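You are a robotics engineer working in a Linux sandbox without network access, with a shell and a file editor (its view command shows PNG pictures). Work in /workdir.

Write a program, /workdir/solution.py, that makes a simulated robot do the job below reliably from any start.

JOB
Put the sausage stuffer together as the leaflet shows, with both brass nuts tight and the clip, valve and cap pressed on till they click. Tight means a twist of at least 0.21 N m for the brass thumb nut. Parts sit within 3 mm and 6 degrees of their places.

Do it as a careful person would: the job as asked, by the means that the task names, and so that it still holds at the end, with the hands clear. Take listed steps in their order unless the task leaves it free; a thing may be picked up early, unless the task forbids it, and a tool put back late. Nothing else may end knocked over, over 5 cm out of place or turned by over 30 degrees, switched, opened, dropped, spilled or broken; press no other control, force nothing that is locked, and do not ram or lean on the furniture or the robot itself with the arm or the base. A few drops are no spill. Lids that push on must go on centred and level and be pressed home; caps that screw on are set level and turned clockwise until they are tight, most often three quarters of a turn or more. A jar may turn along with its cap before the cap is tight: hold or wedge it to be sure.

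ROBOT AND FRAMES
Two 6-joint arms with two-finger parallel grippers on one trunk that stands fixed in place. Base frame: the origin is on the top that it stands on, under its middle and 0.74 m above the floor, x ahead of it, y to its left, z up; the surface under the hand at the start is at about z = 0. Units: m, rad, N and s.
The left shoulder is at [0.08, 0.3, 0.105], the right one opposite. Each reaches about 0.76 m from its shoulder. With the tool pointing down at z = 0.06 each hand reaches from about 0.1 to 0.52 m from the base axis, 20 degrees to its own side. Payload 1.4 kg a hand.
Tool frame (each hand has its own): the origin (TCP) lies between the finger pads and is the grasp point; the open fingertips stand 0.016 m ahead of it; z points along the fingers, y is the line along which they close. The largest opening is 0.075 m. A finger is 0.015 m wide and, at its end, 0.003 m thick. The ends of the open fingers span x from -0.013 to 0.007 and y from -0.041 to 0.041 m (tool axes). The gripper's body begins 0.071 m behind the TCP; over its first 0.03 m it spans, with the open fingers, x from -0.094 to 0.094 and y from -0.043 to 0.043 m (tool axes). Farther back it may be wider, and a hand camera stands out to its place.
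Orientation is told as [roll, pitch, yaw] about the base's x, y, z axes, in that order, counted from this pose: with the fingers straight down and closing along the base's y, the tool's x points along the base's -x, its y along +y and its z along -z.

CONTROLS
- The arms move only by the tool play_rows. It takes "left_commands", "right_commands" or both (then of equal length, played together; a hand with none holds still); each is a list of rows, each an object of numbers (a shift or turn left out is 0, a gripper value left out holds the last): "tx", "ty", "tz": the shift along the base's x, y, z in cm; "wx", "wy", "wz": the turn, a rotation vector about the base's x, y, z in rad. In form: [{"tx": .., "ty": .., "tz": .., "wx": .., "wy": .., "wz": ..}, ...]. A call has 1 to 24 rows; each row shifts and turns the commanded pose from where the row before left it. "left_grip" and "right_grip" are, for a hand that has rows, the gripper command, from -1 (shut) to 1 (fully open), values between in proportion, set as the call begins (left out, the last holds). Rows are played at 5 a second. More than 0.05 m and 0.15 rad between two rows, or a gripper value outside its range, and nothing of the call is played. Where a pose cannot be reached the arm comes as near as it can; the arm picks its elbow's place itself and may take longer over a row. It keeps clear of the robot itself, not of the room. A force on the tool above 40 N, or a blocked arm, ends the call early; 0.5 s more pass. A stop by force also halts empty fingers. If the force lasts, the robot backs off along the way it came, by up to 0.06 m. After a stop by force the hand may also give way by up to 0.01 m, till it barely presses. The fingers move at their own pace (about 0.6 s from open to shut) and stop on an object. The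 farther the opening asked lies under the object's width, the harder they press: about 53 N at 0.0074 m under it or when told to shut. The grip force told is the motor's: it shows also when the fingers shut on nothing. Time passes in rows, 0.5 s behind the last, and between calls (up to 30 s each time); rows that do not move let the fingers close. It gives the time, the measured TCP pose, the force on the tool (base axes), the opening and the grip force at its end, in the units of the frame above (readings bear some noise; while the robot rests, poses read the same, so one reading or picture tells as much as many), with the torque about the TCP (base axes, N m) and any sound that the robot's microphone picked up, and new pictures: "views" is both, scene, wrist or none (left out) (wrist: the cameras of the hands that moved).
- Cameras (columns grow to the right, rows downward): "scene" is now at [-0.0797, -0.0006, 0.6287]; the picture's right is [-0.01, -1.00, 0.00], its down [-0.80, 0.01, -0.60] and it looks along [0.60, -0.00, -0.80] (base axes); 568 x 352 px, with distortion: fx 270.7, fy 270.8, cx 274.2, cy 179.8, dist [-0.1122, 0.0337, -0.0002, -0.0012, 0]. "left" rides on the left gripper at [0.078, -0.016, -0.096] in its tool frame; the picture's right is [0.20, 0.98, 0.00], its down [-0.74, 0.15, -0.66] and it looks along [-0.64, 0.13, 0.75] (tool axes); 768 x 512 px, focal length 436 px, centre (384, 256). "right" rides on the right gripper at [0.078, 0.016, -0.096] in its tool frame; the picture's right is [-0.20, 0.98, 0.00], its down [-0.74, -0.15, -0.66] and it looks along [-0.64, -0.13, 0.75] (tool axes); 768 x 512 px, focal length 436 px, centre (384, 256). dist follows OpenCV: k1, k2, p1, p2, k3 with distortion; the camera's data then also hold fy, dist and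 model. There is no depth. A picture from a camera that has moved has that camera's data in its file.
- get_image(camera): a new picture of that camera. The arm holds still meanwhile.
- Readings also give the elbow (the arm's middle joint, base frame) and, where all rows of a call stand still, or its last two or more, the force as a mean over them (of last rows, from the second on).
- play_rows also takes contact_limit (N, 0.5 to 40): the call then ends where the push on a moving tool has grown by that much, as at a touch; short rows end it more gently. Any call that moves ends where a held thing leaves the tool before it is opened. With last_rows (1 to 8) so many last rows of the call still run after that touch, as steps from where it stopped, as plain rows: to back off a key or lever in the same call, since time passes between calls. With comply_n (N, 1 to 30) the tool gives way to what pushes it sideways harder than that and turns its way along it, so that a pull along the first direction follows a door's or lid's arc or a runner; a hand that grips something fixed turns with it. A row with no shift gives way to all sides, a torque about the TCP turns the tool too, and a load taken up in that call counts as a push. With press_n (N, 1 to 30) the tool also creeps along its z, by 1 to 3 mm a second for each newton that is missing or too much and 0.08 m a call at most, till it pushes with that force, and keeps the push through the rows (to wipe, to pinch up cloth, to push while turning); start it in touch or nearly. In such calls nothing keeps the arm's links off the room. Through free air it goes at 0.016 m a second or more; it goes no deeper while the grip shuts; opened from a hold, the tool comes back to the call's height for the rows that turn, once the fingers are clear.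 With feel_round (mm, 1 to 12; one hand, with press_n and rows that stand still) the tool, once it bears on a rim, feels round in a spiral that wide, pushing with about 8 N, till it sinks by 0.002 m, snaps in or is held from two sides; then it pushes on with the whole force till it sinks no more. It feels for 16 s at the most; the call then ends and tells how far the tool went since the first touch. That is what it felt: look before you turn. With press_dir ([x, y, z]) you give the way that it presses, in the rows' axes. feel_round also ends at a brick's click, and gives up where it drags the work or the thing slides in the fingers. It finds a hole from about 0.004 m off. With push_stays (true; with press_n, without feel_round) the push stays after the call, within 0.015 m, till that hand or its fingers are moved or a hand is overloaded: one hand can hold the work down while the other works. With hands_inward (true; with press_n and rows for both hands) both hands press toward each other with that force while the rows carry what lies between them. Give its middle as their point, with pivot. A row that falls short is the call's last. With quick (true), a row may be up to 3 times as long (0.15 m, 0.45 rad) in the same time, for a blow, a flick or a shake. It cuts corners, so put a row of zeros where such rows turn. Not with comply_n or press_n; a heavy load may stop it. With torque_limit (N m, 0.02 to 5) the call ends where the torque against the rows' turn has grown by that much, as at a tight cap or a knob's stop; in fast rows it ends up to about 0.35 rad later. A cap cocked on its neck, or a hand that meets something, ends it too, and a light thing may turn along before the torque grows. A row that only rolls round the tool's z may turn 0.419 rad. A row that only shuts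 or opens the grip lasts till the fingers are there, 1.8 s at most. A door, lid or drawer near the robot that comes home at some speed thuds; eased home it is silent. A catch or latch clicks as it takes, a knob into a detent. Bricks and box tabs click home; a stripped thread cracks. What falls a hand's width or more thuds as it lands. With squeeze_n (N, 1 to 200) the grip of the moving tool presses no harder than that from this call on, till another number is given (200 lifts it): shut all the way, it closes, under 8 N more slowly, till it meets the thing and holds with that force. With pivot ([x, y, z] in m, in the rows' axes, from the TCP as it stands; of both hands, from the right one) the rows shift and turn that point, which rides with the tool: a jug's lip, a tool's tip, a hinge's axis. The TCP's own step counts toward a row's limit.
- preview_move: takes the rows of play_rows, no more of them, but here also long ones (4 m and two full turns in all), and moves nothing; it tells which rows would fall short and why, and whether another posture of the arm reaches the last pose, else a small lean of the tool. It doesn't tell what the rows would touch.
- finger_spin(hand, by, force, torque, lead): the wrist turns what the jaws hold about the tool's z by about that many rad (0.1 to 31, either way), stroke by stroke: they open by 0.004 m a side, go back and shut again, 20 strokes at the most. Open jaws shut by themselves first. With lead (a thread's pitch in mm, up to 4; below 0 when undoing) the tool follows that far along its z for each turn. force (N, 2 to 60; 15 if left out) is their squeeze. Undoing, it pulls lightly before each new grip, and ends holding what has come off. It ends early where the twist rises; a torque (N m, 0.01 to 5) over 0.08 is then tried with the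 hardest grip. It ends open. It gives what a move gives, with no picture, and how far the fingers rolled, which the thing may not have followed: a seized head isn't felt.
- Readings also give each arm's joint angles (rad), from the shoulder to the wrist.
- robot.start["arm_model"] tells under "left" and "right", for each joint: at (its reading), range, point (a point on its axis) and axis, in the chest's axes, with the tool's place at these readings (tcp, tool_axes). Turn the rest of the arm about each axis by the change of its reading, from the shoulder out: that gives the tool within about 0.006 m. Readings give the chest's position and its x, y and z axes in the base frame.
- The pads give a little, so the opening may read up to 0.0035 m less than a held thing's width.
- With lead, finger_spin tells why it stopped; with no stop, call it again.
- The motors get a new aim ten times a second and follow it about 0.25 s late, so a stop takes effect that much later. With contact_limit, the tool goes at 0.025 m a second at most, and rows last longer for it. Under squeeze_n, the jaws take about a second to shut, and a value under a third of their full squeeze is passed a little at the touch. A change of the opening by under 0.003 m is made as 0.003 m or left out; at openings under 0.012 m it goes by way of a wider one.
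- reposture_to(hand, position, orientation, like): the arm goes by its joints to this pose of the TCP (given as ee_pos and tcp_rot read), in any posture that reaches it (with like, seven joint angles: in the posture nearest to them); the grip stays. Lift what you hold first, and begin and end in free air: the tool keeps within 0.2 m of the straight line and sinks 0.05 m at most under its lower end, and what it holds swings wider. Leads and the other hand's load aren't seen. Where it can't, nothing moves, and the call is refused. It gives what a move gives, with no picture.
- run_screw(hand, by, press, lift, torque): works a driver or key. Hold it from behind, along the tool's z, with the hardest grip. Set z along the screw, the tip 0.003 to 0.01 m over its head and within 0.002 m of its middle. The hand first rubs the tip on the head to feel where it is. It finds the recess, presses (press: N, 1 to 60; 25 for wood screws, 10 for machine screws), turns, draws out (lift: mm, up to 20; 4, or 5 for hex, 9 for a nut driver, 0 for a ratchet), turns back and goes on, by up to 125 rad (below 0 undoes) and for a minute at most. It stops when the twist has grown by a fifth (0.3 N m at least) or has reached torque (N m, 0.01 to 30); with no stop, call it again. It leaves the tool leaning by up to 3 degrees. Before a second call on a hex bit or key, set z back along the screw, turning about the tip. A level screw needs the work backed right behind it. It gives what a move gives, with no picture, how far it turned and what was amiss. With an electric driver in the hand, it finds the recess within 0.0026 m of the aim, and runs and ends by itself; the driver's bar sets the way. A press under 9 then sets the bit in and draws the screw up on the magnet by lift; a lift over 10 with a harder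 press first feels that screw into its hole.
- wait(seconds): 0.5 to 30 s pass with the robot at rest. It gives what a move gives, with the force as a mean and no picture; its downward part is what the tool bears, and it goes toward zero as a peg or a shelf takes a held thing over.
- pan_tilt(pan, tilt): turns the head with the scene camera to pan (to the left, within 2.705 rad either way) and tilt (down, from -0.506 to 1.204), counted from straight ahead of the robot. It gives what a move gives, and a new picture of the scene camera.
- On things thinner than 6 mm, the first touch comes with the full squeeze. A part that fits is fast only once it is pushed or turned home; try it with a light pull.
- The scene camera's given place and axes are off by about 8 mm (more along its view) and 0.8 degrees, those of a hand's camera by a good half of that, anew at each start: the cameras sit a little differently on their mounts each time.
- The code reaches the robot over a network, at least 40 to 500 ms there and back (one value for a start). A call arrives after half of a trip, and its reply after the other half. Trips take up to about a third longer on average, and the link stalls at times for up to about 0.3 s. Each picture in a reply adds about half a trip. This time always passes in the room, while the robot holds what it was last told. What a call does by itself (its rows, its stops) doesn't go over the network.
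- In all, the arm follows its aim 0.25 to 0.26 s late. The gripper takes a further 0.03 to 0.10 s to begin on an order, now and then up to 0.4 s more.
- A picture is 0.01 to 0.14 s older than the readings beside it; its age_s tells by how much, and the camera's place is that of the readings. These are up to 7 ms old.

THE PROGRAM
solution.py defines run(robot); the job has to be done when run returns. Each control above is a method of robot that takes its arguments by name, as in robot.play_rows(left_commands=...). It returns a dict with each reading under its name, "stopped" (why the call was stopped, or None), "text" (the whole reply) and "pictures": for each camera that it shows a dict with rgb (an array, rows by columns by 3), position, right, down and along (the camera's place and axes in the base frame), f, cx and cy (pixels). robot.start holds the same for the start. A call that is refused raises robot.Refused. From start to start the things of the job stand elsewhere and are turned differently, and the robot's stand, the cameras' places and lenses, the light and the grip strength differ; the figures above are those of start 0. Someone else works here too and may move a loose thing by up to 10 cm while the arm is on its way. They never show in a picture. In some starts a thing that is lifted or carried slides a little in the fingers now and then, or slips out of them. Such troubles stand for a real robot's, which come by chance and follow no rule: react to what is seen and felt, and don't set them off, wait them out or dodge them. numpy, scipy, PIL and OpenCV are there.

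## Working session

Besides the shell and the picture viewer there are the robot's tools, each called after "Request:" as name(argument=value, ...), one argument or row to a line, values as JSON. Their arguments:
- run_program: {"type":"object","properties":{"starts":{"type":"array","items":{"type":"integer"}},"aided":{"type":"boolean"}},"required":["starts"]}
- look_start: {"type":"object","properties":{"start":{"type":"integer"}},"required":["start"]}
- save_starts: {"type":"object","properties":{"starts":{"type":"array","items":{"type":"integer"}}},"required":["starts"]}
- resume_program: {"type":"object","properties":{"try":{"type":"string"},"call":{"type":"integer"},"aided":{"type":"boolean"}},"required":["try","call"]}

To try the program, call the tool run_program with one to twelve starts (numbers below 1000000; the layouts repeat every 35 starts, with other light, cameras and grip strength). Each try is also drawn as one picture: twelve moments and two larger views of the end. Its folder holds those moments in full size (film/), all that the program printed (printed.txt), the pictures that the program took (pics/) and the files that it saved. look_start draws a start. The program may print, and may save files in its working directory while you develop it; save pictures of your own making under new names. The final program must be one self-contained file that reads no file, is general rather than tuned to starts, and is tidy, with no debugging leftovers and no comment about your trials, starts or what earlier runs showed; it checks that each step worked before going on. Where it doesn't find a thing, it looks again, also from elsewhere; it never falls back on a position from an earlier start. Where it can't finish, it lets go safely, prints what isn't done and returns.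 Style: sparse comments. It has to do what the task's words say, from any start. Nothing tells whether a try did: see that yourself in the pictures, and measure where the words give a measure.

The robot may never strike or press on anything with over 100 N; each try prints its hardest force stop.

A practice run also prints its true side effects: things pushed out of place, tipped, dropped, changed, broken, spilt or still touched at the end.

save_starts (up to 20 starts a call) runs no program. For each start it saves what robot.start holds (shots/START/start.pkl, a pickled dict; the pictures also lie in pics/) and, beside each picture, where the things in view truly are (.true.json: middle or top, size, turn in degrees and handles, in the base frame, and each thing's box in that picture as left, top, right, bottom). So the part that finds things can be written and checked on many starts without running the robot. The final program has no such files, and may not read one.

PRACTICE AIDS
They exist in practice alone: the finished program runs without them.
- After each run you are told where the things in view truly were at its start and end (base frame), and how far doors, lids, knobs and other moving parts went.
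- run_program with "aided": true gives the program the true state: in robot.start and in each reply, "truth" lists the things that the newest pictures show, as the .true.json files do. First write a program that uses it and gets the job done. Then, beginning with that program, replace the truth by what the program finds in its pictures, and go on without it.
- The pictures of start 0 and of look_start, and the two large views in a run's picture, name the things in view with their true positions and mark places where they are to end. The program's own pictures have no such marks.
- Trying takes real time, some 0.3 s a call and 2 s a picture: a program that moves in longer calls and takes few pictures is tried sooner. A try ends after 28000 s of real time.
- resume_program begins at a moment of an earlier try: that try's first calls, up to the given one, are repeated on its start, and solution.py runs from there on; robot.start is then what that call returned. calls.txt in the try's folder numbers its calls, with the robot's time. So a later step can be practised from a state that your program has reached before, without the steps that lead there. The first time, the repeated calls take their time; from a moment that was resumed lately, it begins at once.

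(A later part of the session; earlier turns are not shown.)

View /workdir/runs/047_start479/film.png

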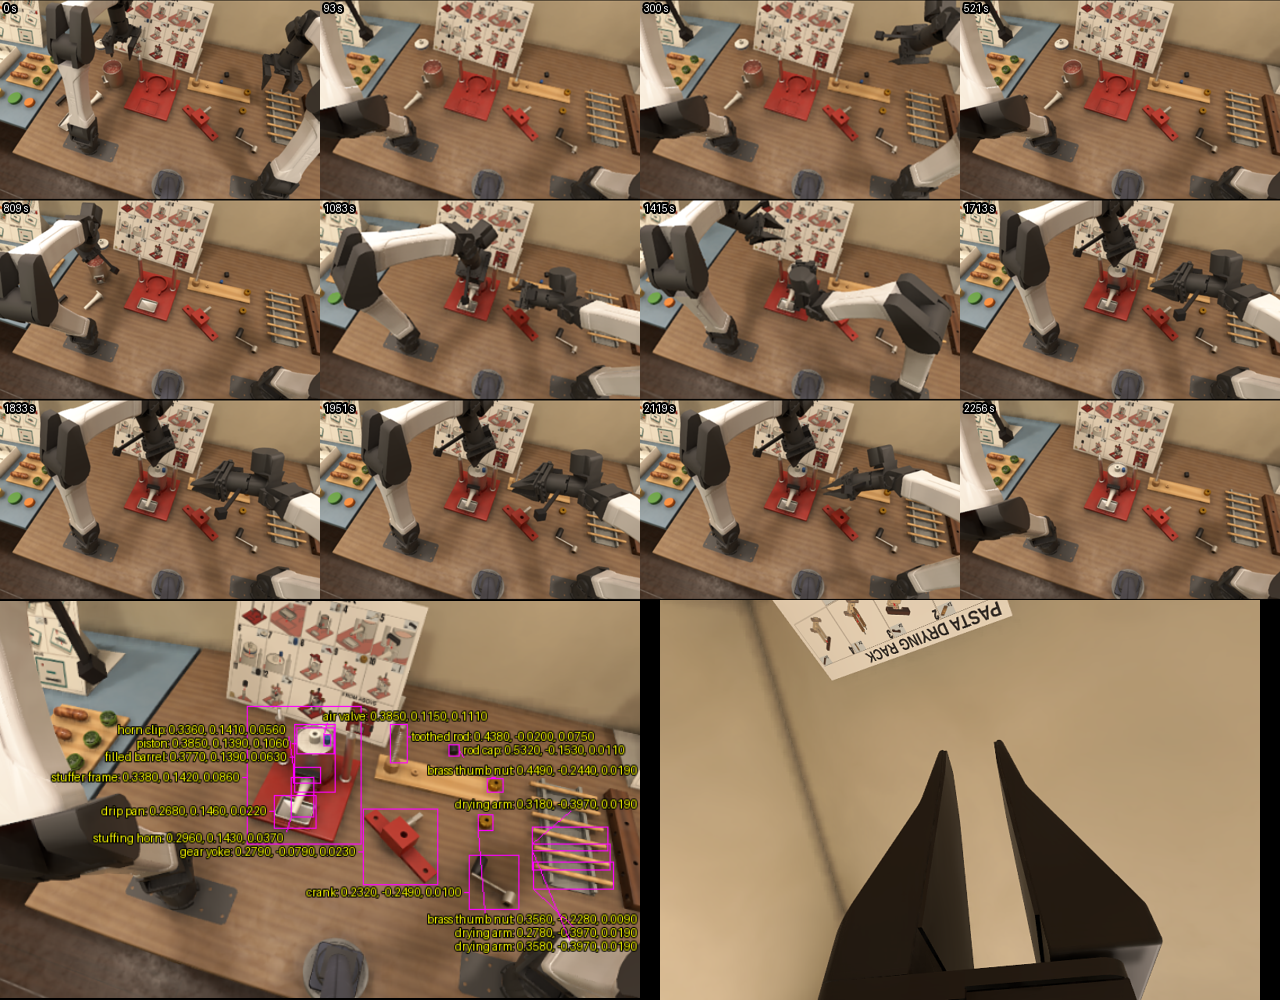

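View /workdir/runs/047_start480/film.png

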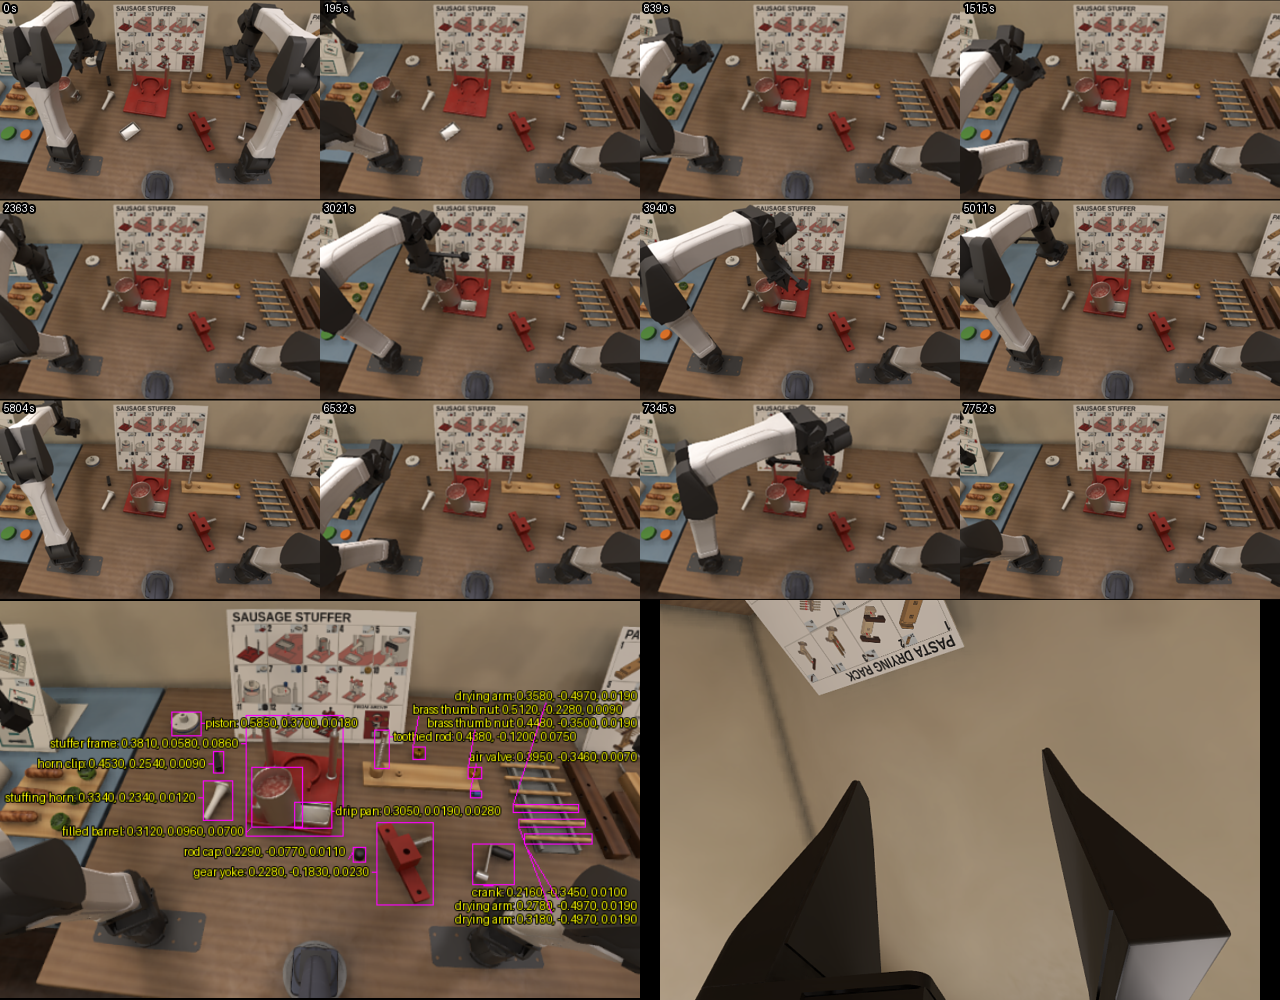

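```bash
cd /workdir && ls -la --time-style=full-iso runs/047_start480 runs/047_start479 runs/047_start488 | head -40; cat src/m_handle.py
```

```text
runs/047_start479:
total 1824
drwxr-xr-x   4 agent agent    4096 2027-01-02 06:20:14.995373600 +0000 .
drwxr-xr-x 173 agent agent    4096 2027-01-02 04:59:02.247195505 +0000 ..
-rw-r--r--   1 agent agent   38008 1970-01-01 00:00:00.000000000 +0000 calls.txt
drwxr-xr-x   2 agent agent    4096 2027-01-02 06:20:14.883373596 +0000 film
-rw-r--r--   1 agent agent 1616627 1970-01-01 00:00:00.000000000 +0000 film.png
drwxr-xr-x   2 agent agent   36864 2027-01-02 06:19:00.797397274 +0000 pics
-rw-r--r--   1 agent agent     103 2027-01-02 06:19:01.059370897 +0000 printed.txt
-rw-r--r--   1 agent agent  151505 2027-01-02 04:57:53.364530795 +0000 solution.py

runs/047_start480:
total 1828
drwxr-xr-x   4 agent agent    4096 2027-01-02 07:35:09.083537855 +0000 .
drwxr-xr-x 173 agent agent    4096 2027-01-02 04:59:02.247195505 +0000 ..
-rw-r--r--   1 agent agent  116681 1970-01-01 00:00:00.000000000 +0000 calls.txt
drwxr-xr-x   2 agent agent    4096 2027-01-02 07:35:08.719537842 +0000 film
-rw-r--r--   1 agent agent 1509220 1970-01-01 00:00:00.000000000 +0000 film.png
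drwxr-xr-x   2 agent agent   69632 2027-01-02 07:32:09.040496594 +0000 pics
-rw-r--r--   1 agent agent     127 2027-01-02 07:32:09.235531282 +0000 printed.txt
-rw-r--r--   1 agent agent  151505 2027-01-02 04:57:52.280233660 +0000 solution.py

runs/047_start488:
total 1644
drwxr-xr-x   4 agent agent    4096 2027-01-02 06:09:19.523349643 +0000 .
drwxr-xr-x 173 agent agent    4096 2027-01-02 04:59:02.247195505 +0000 ..
-rw-r--r--   1 agent agent   25073 1970-01-01 00:00:00.000000000 +0000 calls.txt
drwxr-xr-x   2 agent agent    4096 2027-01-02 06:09:18.423349602 +0000 film
-rw-r--r--   1 agent agent 1466925 1970-01-01 00:00:00.000000000 +0000 film.png
drwxr-xr-x   2 agent agent   20480 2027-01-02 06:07:52.671467107 +0000 pics
-rw-r--r--   1 agent agent       0 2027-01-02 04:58:25.331194155 +0000 printed.txt
-rw-r--r--   1 agent agent  151505 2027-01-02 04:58:25.012246129 +0000 solution.py


# ---------------------------------------------------------------- handling parts

GENTLY = dict(contact_limit=12)


def travel(world, arm, goal, then=(), **options):
    """Takes a hand to a pose, provided that the robot will let it go on from there as planned."""
    for _ in range(4):
        path = plan_path(world, arm, goal)
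        if arm.allowed(path) and (not len(then) or arm.allowed(path[::-1][::len(path) // 16 + 1][::-1] + list(then))):
            stopped = arm.cruise(path, **options)
            world.other(arm).crowded.clear()
            if stopped:
                arm.crowded.append(arm.angles)
                raise Trouble(f'the {arm.name} arm was stopped on its way: {stopped}')
            return
        if world.clearance(arm, np.array([goal, *then]), arm.width, ignore=world.bodies).min() < -5 * MM:
            break
    world.mishaps.append(then[0] if len(then) else goal)
    raise Trouble(f'the {arm.name} arm would meet the robot')


def park(world, arm):
    if norm(arm.angles - PARKED) > 0.2:
        travel(world, arm, forward(arm.side, PARKED))


def marks_of(body):
    points = body.shape.cloud
    return apply(body.T, points[np.linspace(0, len(points) - 1, 16).astype(int)])


def go_and_see(world, arm, marks, distance, **wishes):
    """Brings an arm's camera to where it shows the marks; False if there is no such place."""
    for _ in range(3):
        view = plan_view(world, arm, marks, distance, **wishes)
        if view is None:
            break
        try:
            travel(world, arm, view)
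            return True
        except Trouble:
            note('no view', __import__('sys').exc_info()[1])
            arm.crowded.append(inverse(arm.side, view))
    return False


def line_up(world, body, hold, centre):
    """Takes in that the pads have centred a part and turned its faces flat against them."""
    arm, site, across = hold.arm, hold.site, body.local[1, :3]
    rows, misses, widths = [np.r_[across, np.cross(centre, across)]], [-apply(body.local, centre)[1]], [0.3 * MM]
    for direction, half in ((np.cross(site.axis, EZ), site.half_length), (EZ, site.half_height)):
        if half > 2 and body.kind != 'horn' and not site.rough:
            direction = hold.turn[:3, :3] @ direction
            rows.append(np.r_[0, 0, 0, np.cross(direction, across)])
            misses.append(-direction @ across)
            widths.append(1.2 * DEG)
    rows = np.array(rows) / np.array(widths)[:, None]
    world.belief.absorb(arm.calibration.guess().inverse() @ body.guess(), rows.T @ rows,
                        rows.T @ np.divide(misses, widths))


def take_hold(world, body, hold):
    """Makes a part ride with the hand that has closed on it."""
    arm, centre = hold.arm, apply(hold.turn, np.multiply(hold.site.centre, MM))
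    body.origin, body.rivals = body.T if body.parent is None else body.origin, []
    body.put(body.guess(), 0, arm.calibration)
    lever = adjoint(pose(centre, inv(body.local)[:3, :3]))
    body.loosen(lever @ (spread(2, 15) if hold.site.rough else spread((0.5, 2, 0.5), (3, 1.5, 3))) @ lever.T)
    line_up(world, body, hold, centre)
    arm.held, arm.grasped, arm.held_width = body, centre, arm.width
    arm.changed_load()


def check_held(world, arm, shift=1.0, turn=2.5):
    """Looks at the part in a hand, allowing for it having slid between the pads."""
    if arm.empty:
        raise Trouble(f'the {arm.held.kind} has slipped out')
    arm.held.loosen(arm.sliding(shift, turn))
    world.look(arm, arm.held)


def approach_gap(world, arm, tool, opening):
    way = np.array([backed(tool, d) for d in (0, 0.006, 0.012, 0.02, 0.035)])
    return world.clearance(arm, way, opening).min() + world.daring


def best_opening(world, arm, tool, width):
    """The opening that leaves most room on both sides of the fingers."""
    openings = np.minimum(width + np.array([NARROW, 0.01, 0.014, 0.02, 0.028]), FULL_OPENING)
    return max(openings, key=lambda jaws: min(approach_gap(world, arm, tool, jaws), 7 * MM) - 0.02 * jaws)


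def reach_round(world, body, hold, onward):
    """Puts the open fingers round a part, correcting the aim from ever closer looks."""
    arm, planned = hold.arm, body.T @ hold.tool
    park(world, world.other(arm))
    opening = best_opening(world, arm, planned, hold.site.width * MM)
    doors = np.array([backed(planned, distance) for distance in (APPROACH, 0.055, 0.04)])
    door = doors[np.minimum(arm.calibration.room(inverse(arm.side, doors)), 0).argmax()]
    travel(world, arm, door, [planned, shifted(planned, onward)], **arm.jaws(opening))
    for distance in (NEAR, 0.012):
        body.loosen(body.upright_spread((0.7, 0.7, 0.1), (0.1, 0.1, 1)))
        if body not in world.look(arm, body):
            raise Missing(body)
        if distance == NEAR and body.parent is None:
            Finder(world, world.latest, arm.camera).review(body)
        goal = body.T @ hold.tool
        note('pick', body.kind, twist_between(planned, goal), 'opening', opening / MM)
        if (norm(goal[:3, 3] - planned[:3, 3]) > 10 * MM or norm(twist_between(planned, goal)[3:]) > 15 * DEG
                or approach_gap(world, arm, goal, opening) < 0.3 * MM or reach_cost(arm, goal[None], 1) == np.inf):
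            raise Trouble(f'the {body.kind} lies otherwise than planned for')
        arm.settle(backed(goal, distance), within=distance / 8, tries=2, **({} if distance == NEAR else GENTLY))
    arm.glide(goal, 0.004, **GENTLY)
    arm.settle(goal, within=1.3 * MM, tries=2, **GENTLY)
    note('at grasp', arm.miss(goal, np.zeros(3)) @ goal[:3, :3] / MM)
    if norm(arm.miss(goal, np.zeros(3))) > 3 * MM:
        world.mishaps.append(goal)
        raise Trouble(f'the fingers did not get round the {body.kind}')
    return opening


def grasp(world, body, hold, onward):
    arm, opening = hold.arm, reach_round(world, body, hold, onward)
    arm.grip(0)
    note('width', arm.width / MM, hold.site.width)
    least = 5 if hold.site.rough else max(hold.site.width - 4.5, 1)
    if not least < arm.width / MM < hold.site.width + 2.5:
        arm.grip(opening)
        raise Trouble(f'the fingers did not close on the {body.kind}')
    take_hold(world, body, hold)


def pick(world, body, hold):
    arm, lift = hold.arm, lift_for(world, body)
    grasp(world, body, hold, lift)
    stopped = arm.glide(shifted(arm.T, lift), 0.006)
    if stopped:
        raise Trouble(f'the {body.kind} did not come up: {stopped}')
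    check_held(world, arm, 0.5, 2)


def best_place(world, arm, rise, *choices):
    """The best pose to put the held part at, from the first of some sets of poses that has any."""
    grip = Grip(inv(arm.held.local)[None], np.array([arm.width]), np.zeros(1))
    for places in (all_alike(arm.held, places) for places in choices):
        row = cheapest(Holds(world, arm, arm.held, grip, places, rise, False))[2]
        if row is not None:
            return places[row]
    raise Trouble(f'the {arm.held.kind} cannot be put there as it is held')


def let_go(world, arm, parent=None):
    """Opens a hand as far as there is room and draws it back."""
    body = arm.held
    body.put(body.guess(), body.upright_spread(0.6, 1.2), parent)
    arm.held = None
    way = np.array([backed(arm.T, d) for d in (0, 0.012, 0.04)])
    openings = np.minimum(arm.width + np.array([0.016, 0.011, 0.007, 0.0045]), FULL_OPENING)
    roomy = [jaws for jaws in openings if world.clearance(arm, way, jaws, ignore=(body,)).min() > 1.5 * MM]
    arm.grip(roomy[0] if roomy else openings[-1])
    arm.changed_load()
    arm.retreat(way[2], 0.004)


def put_down(world, arm, *choices):
    """Stands the held part on the best of some free places."""
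    park(world, world.other(arm))
    body, T = arm.held, best_place(world, arm, 0.03 * EZ, *choices)
    world.mishaps.append(T @ inv(body.local))
    travel(world, arm, shifted(T, 0.03 * EZ) @ inv(body.local))
    check_held(world, arm)
    arm.settle(shifted(T, 0.008 * EZ) @ inv(body.local), within=2 * MM, tries=2, **GENTLY)
    for _ in range(3):
        arm.glide(shifted(T, -0.001 * EZ) @ inv(body.local), 0.003, contact_limit=8)
        note('put down', (body.T - T)[:3, 3] / MM)
        if (abs(body.middle - apply(T, body.shape.mesh.centre)) < (0.01, 0.01, 0.003)).all():
            break
        check_held(world, arm, 2, 4)
    else:
        if body.middle[2] - apply(T, body.shape.mesh.centre)[2] > 0.008:
            raise Trouble(f'something is in the way of the {body.kind}')
    world.mishaps.pop()
    let_go(world, arm)
    rest_on_table(world, body)
    if body not in world.look(arm, body):
        raise Missing(body)


def rest_on_table(world, body):
    """Takes in that a part has settled on the table in the nearest of its resting poses."""
    up = body.T[2, :3]
    ways = [rest @ turn for rest in body.shape.rests for turn in body.shape.alike]
    rest = max(ways, key=lambda T: T[2, :3] @ up)
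    if body.shape.round and abs(rest[2, 2]) < 0.9:
        rest = rest @ pose(R=rz(swing(up * (1, 1, 0), rest[2, :3])[2]))
    fall = swing(body.T[:3, :3] @ rest[2, :3], EZ)
    level, board = turned(body.T, fall, body.middle), world['board']
    on_board = board.known and (abs(apply(inv(board.T), body.middle)) < board.shape.corners.max(0))[:2].all()
    level[2, 3] = rest[2, 3] + 0.01 * (on_board and level[2, 3] - rest[2, 3] > 0.006)
    body.loosen(body.upright_spread((1.5, 1.5, 1), 3) * (1 + norm(fall) / (12 * DEG)) ** 2)
    world.belief.tie(body.guess(), level, body.upright_spread((300, 300, 0.3), (0.4, 0.4, 300)))


def watch(world, arm, step, way):
    """Brings the other hand's camera to where it shows a seat from the side, clear of a hand's way."""
    observer, mouth = world.other(arm), apply(step.seat, step.nose) + step.entry * step.out
    marks = np.r_[marks_of(step.body)[::2], mouth + 0.012 * ALL_ROUND[::3, 0]]
    for berth in (0.045, 0.08):
        if not go_and_see(world, observer, marks, 0.22, unlike=[mouth - arm.camera.T[:3, 3]], subject=step.body,
                          others=[arm.T, *way], berth=berth):
            break
        if arm.allowed(way):
            return True
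        arm.crowded.clear()
    park(world, observer)
    return False


def withdraw(arm, step):
    arm.retreat(shifted(arm.T, max(step.entry + 0.01 - step.height, 0) * step.out), 0.003, contact_limit=15)


class Insertion:
    """Guides a held part onto its seat, watched by both hands' cameras."""

    def __init__(self, world, arm, step):
        self.world, self.arm, self.step, self.body = world, arm, step, step.body
        self.turn = step.turn if step.engaged else inv(step.seat) @ best_place(world, arm, step.rise, step.seat)
        self.watched = False

    def goal(self, height, aside=0):
        return shifted(self.step.seat @ self.turn, height * self.step.out + aside) @ inv(self.body.local)

    @property
    def nose(self):
        return apply(self.body.local @ inv(self.turn), self.step.nose)

    @property
    def home(self):
        if self.step.clicks:
            return self.step.clicked or self.step.seated()
        return self.step.in_line and self.step.height < (12 if self.body.kind == 'nut' else 5) * MM

    def look(self):
        if self.arm.held and self.arm.empty:
            raise Trouble(f'the {self.body.kind} has slipped out')
        cameras = (self.arm, self.world.other(self.arm))[:1 + self.watched]
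        focus = self.body, self.step.parent, *self.world.riders(self.body)
        seen = [self.body in self.world.look(arm, *focus) for arm in cameras]
        note('look', self.step.name, self.step.error())
        return any(seen)

    def unsettle(self):
        for base in self.world.known:
            if self.step.parent.rides_on(base):
                base.loosen(base.upright_spread((0.2, 0.2, 0.03), (0.05, 0.05, 3 if base.kind == 'piston' else 0.3)))

    def touched(self):
        """Looks again, allowing for the arm, the part and the work having given way."""
        self.arm.calibration.bend()
        self.body.loosen(self.arm.sliding(0.3, 1))
        self.unsettle()
        self.look()

    def check_hold(self):
        world, arm, tools = self.world, self.arm, np.array([self.goal(0), self.goal(max(self.step.height, 0))])
        gap = world.clearance(arm, tools, arm.width, others=[forward(-arm.side, PARKED)], taper=30).min()
        if gap < -2.5 * MM or arm.calibration.room(inverse(arm.side, tools)).min() < -0.05:
            raise Trouble(f'the {self.body.kind} has moved too far in the fingers')

    def hover(self):
        """Brings the part well above its seat, as it may have slid on the way, and the other camera beside it."""
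        world, arm, step = self.world, self.arm, self.step
        way = [self.goal(0), backed(self.goal(0), 0.04)]
        if not step.engaged:
            tops = np.array([self.goal(step.entry + height) for height in (0.03, 0.02, 0.012)])
            park(world, world.other(arm))
            roomy = (reach_cost(arm, tops[:, None]) < 1) & (world.clearance(arm, tops, arm.width) > 5 * MM)
            travel(world, arm, tops[np.argmax(roomy | (False, False, True))], way)
        check_held(world, arm)
        self.watched = watch(world, arm, step, way)
        self.look()

    def coax(self, strokes, centre=0):
        """Rubs the nose in a widening spiral over what it has met, till it sinks."""
        arm, step, effort = self.arm, self.step, 3
        sunk = min(step.height, step.entry) - 0.6 * step.dip - 1.5 * MM
        for k in range(strokes):
            goal = self.goal(step.height, centre + 0.17 * MM * k * rot(0.8 * k * step.out) @ step.seat[:3, 0])
            miss = arm.miss(goal, self.nose)
            pull = effort * miss / max(norm(miss), 1 * MM)
            stopped = arm.lean(arm.calibration.reading_for(goal) + arm.bias, pull - step.bearing * step.out, self.nose)
            note('   rub', k, miss @ step.seat[:3, :3] / MM, effort, step.error(), arm.force @ step.seat[:3, :3])
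            if stopped or step.clicked or step.height < sunk:
                break
            effort = np.clip(effort + np.clip(1.5 * arm.miss(goal, self.nose) @ unit(miss) / MM - 0.5, -2, 1.5), 0, 9)
        arm.relax()
        self.touched()
        note('coaxed', k, step.error())

    def enter(self):
        """Lines the part up and lowers it a little way in, feeling for the opening if it misses."""
        arm, step = self.arm, self.step
        for attempt in range(3):
            arm.settle(self.goal(step.entry + 0.007, step.aside), self.nose, 2 * MM, 2, **GENTLY)
            if not self.look():
                self.body.loosen(arm.sliding(4, 8))
                if not self.look():
                    raise Trouble(f'the {self.body.kind} does not show in the hand')
            self.check_hold()
            arm.glide(self.goal(step.entry + 0.003, step.aside), 0.002, **GENTLY)
            self.look()
            arm.glide(self.goal(step.entry - step.dip - 2 * MM, step.aside / 3), 0.0015, contact_limit=7)
            self.touched()
            note('probe', 'in by', (step.entry - step.height) / MM)
            if not (step.engaged or step.clicked):
                self.coax(22 if attempt else 12)
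            if self.body.kind == 'valve' and step.in_line and step.height < step.entry - 0.3 * MM:
                self.press()
            if step.engaged or step.clicked:
                return
        raise Trouble(f'the {self.body.kind} does not go in')

    def slide(self):
        """Pushes the part lightly toward its seat, coaxing it past what stops it on the way."""
        arm, step, stalls = self.arm, self.step, 0
        while not step.clicked:
            before = step.height
            arm.glide(self.goal(-1.5 * MM), 0.003, contact_limit=10)
            self.touched()
            note('slid', step.height / MM)
            if self.body.kind == 'nut' or (step.height < 6 * MM if step.push else step.seated()):
                break
            if step.height > before - 2 * MM:
                stalls += 1
                if stalls > (3 if step.height > 8 * MM and self.body.kind != 'horn' else 1) or not step.engaged:
                    break
                self.check_hold()
                self.coax(20, -arm.miss(self.goal(step.height), self.nose) * (stalls == 2))

    def press(self):
        """Pushes harder and harder, up to the step's force or a click."""
        arm, step, base = self.arm, self.step, self.arm.aim
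        if step.clicked or not step.push:
            return
        for force in np.arange(6, 1.4 * step.push, 5):
            stopped = arm.lean(base, -force * step.out, self.nose)
            note('pressed', force, arm.force, step.error())
            if stopped or step.clicked or arm.force @ step.out > step.push:
                break
        arm.relax()
        self.touched()

    def drive(self):
        """Takes the part as far in as it goes; one that stays stuck in spite of a new grip is started afresh."""
        step = self.step
        if step.engaged:
            self.slide()
            self.press()
            if self.home:
                return
            withdraw(self.arm, step)
        self.enter()
        self.slide()
        self.press()
        if not (self.home or step.captive):
            raise Trouble(f'the {self.body.kind} jams')

    def run(self):
        """Gives whether the part is seen, or was heard, to be on its seat once the hand has let go."""
        world, step = self.world, self.step
        self.hover()
        step.tried = True
        try:
            self.drive()
        except Trouble:
            world.mishaps.append(self.goal(0))
            if not (step.clicked or step.captive):
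                withdraw(self.arm, step)
            raise
        let_go(world, self.arm, step.parent)
        self.body.loosen(self.body.upright_spread((0.5, 0.5, 2), 1))
        if step.clicked:
            step.lock()
        self.unsettle()
        if not self.look() and not step.clicked:
            raise Missing(self.body)
        return step.clicked if step.clicks else step.seated()


class Screwing:
    """Turns a nut down its post in strokes about the upright, with the hand leaning as it has to."""

    TURNS = rz(-np.arange(48) * 7.5 * DEG)
    OPENING, SQUEEZE, DRAG, TIGHT = 0.038, 18, 0.17, 0.33

    def __init__(self, world, step):
        self.world, self.step, self.nut = world, step, step.body
        self.arm, self.tools = self.longest_stroke()
        note('stroke', self.arm.name, len(self.tools), self.tools[0, 2, 2])

    def on_axis(self, height):
        return shifted(self.step.seat, height * self.step.out)

    def longest_stroke(self):
        """The arm and the tool poses, in the seat's frame, of the best clockwise stroke."""
        world, grasps, options = self.world, grasps_of(self.nut.shape, False), []
        lowest = placed_balls(grasps.poses, hand_balls(30))[..., 2].min(1)
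        usable = (lowest > 3 * MM) & (grasps.costs < 1.6) & (grasps.poses[:, 2, 2] < -0.3)
        for arm, k in itertools.product(world.arms, np.flatnonzero(usable)):
            tools = pose(R=self.TURNS) @ grasps.poses[k]
            placed, parked = self.on_axis(0) @ tools, [forward(-arm.side, PARKED)]
            room = arm.calibration.room(inverse(arm.side, np.stack([placed, shifted(placed, 0.012 * EZ)]))).min(0)
            good = (room > 0.1 - 20 * world.daring) & (mishap_cost(world, placed) < 1.5 + 1000 * world.daring)
            if good.any():
                good[good] = world.clearance(arm, placed[good], self.OPENING, ignore=[self.nut], others=parked,
                                             taper=30) > 2 * MM - world.daring / 2
            runs = ndimage.label(np.tile(good, 2))[0]
            run = np.flatnonzero(runs == np.bincount(runs, good.tolist() * 2).argmax())[:24] % len(tools)
            if runs.any() and len(run) > 3:
                awkward = min(reach_cost(arm, backed(placed[run, None], APPROACH)).min(), 6)
                options.append((len(run) - 2.5 * grasps.costs[k] - awkward, arm, tools[run]))
        if not options:
            world.dare()
            raise Trouble('there is no room to turn the nut')
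        return max(options, key=lambda option: option[0])[1:]

    def progress(self, tools):
        return np.argmin([norm(twist_between(self.arm.T, T)[3:]) for T in tools])

    def swing_to(self, index):
        """Takes the open fingers round the nut to a pose of the stroke."""
        arm, tools = self.arm, self.on_axis(max(self.step.height, 0)) @ self.tools
        way = np.linspace(self.progress(tools), index, abs(self.progress(tools) - index) + 1).astype(int)
        if arm.follow(shifted(tools[way], 1 * MM * EZ), wait=2, rest=1, **arm.jaws(self.OPENING)):
            raise Trouble('the hand was stopped on its way round the nut')
        if norm(arm.miss(tools[index], np.zeros(3))) > 2.5 * MM:
            arm.settle(tools[index], within=2 * MM, tries=2)

    def take(self, squeeze):
        """Grips the nut at the start of a stroke and gives the stroke's poses."""
        self.swing_to(0)
        self.arm.grip(0, squeeze)
        if abs(self.arm.width - 0.0275) > 3 * MM:
            raise Trouble('the fingers did not close on the nut')
        return self.on_axis(max(self.step.height, 0) - 0.5 * MM) @ self.tools

    def twist(self, tools):
        """Turns through some poses and gives the twist that is left standing; None if the turn was cut short."""
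        stopped = self.arm.follow(tools, free=False, rest=3)
        note('turned', self.progress(self.on_axis(0) @ self.tools), 'torque', self.arm.torque, 'force', self.arm.force, 'width', self.arm.width / MM)
        return None if stopped else self.arm.torque @ self.step.out

    def measure(self):
        self.nut.loosen(spread((0.1, 0.1, 1), 0.1))
        self.arm.calibration.bend()
        self.world.look(self.arm, self.nut, self.step.parent)
        note('look', self.step.error(), [t['centre'] + [t['yaw']] for t in DEV['reply'].get('truth', []) if 'nut' in t['name']])

    def run_down(self):
        """Turns with a light grip, which slips when the nut has landed."""
        for count in range(int(12 * len(self.TURNS) / len(self.tools))):
            twist = self.twist(self.take(self.SQUEEZE))
            dragging = twist is None or twist > self.DRAG
            if dragging or count % 2:
                self.measure()
            if self.step.height < (3 if dragging else 1) * MM:
                return
        raise Trouble('the nut does not run down its thread')

    def tighten(self):
        """Turns with the full grip, bit by bit, and lets go while the twist stands."""
        for _ in range(int(3 * len(self.TURNS) / len(self.tools))):
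            tools, firm = self.take(200), 0
            for k in range(1, len(tools), 3):
                twist = self.twist(tools[k:k + 3])
                if twist is None:
                    break
                firm = firm + 1 if twist > self.TIGHT else 0
                if firm == 2:
                    self.arm.grip(self.OPENING)
                    return
        raise Trouble('the nut does not get tight')

    def run(self):
        world, arm, step = self.world, self.arm, self.step
        door = arm.calibration.room(inverse(arm.side, backed(step.seat @ self.tools, APPROACH))).argmax()
        self.nut.put(step.parent.guess() @ shifted(step.local, step.height * EZ), spread(0.5, 0.5), step.parent)
        reach_round(world, self.nut, Hold(arm, self.tools[door], self.nut.shape.sites[0], np.eye(4)), 0 * EZ)
        try:
            self.run_down()
            self.tighten()
        finally:
            self.swing_to(door)
            arm.retreat(backed(arm.T, 0.04))
        self.measure()
        return step.seated()
```

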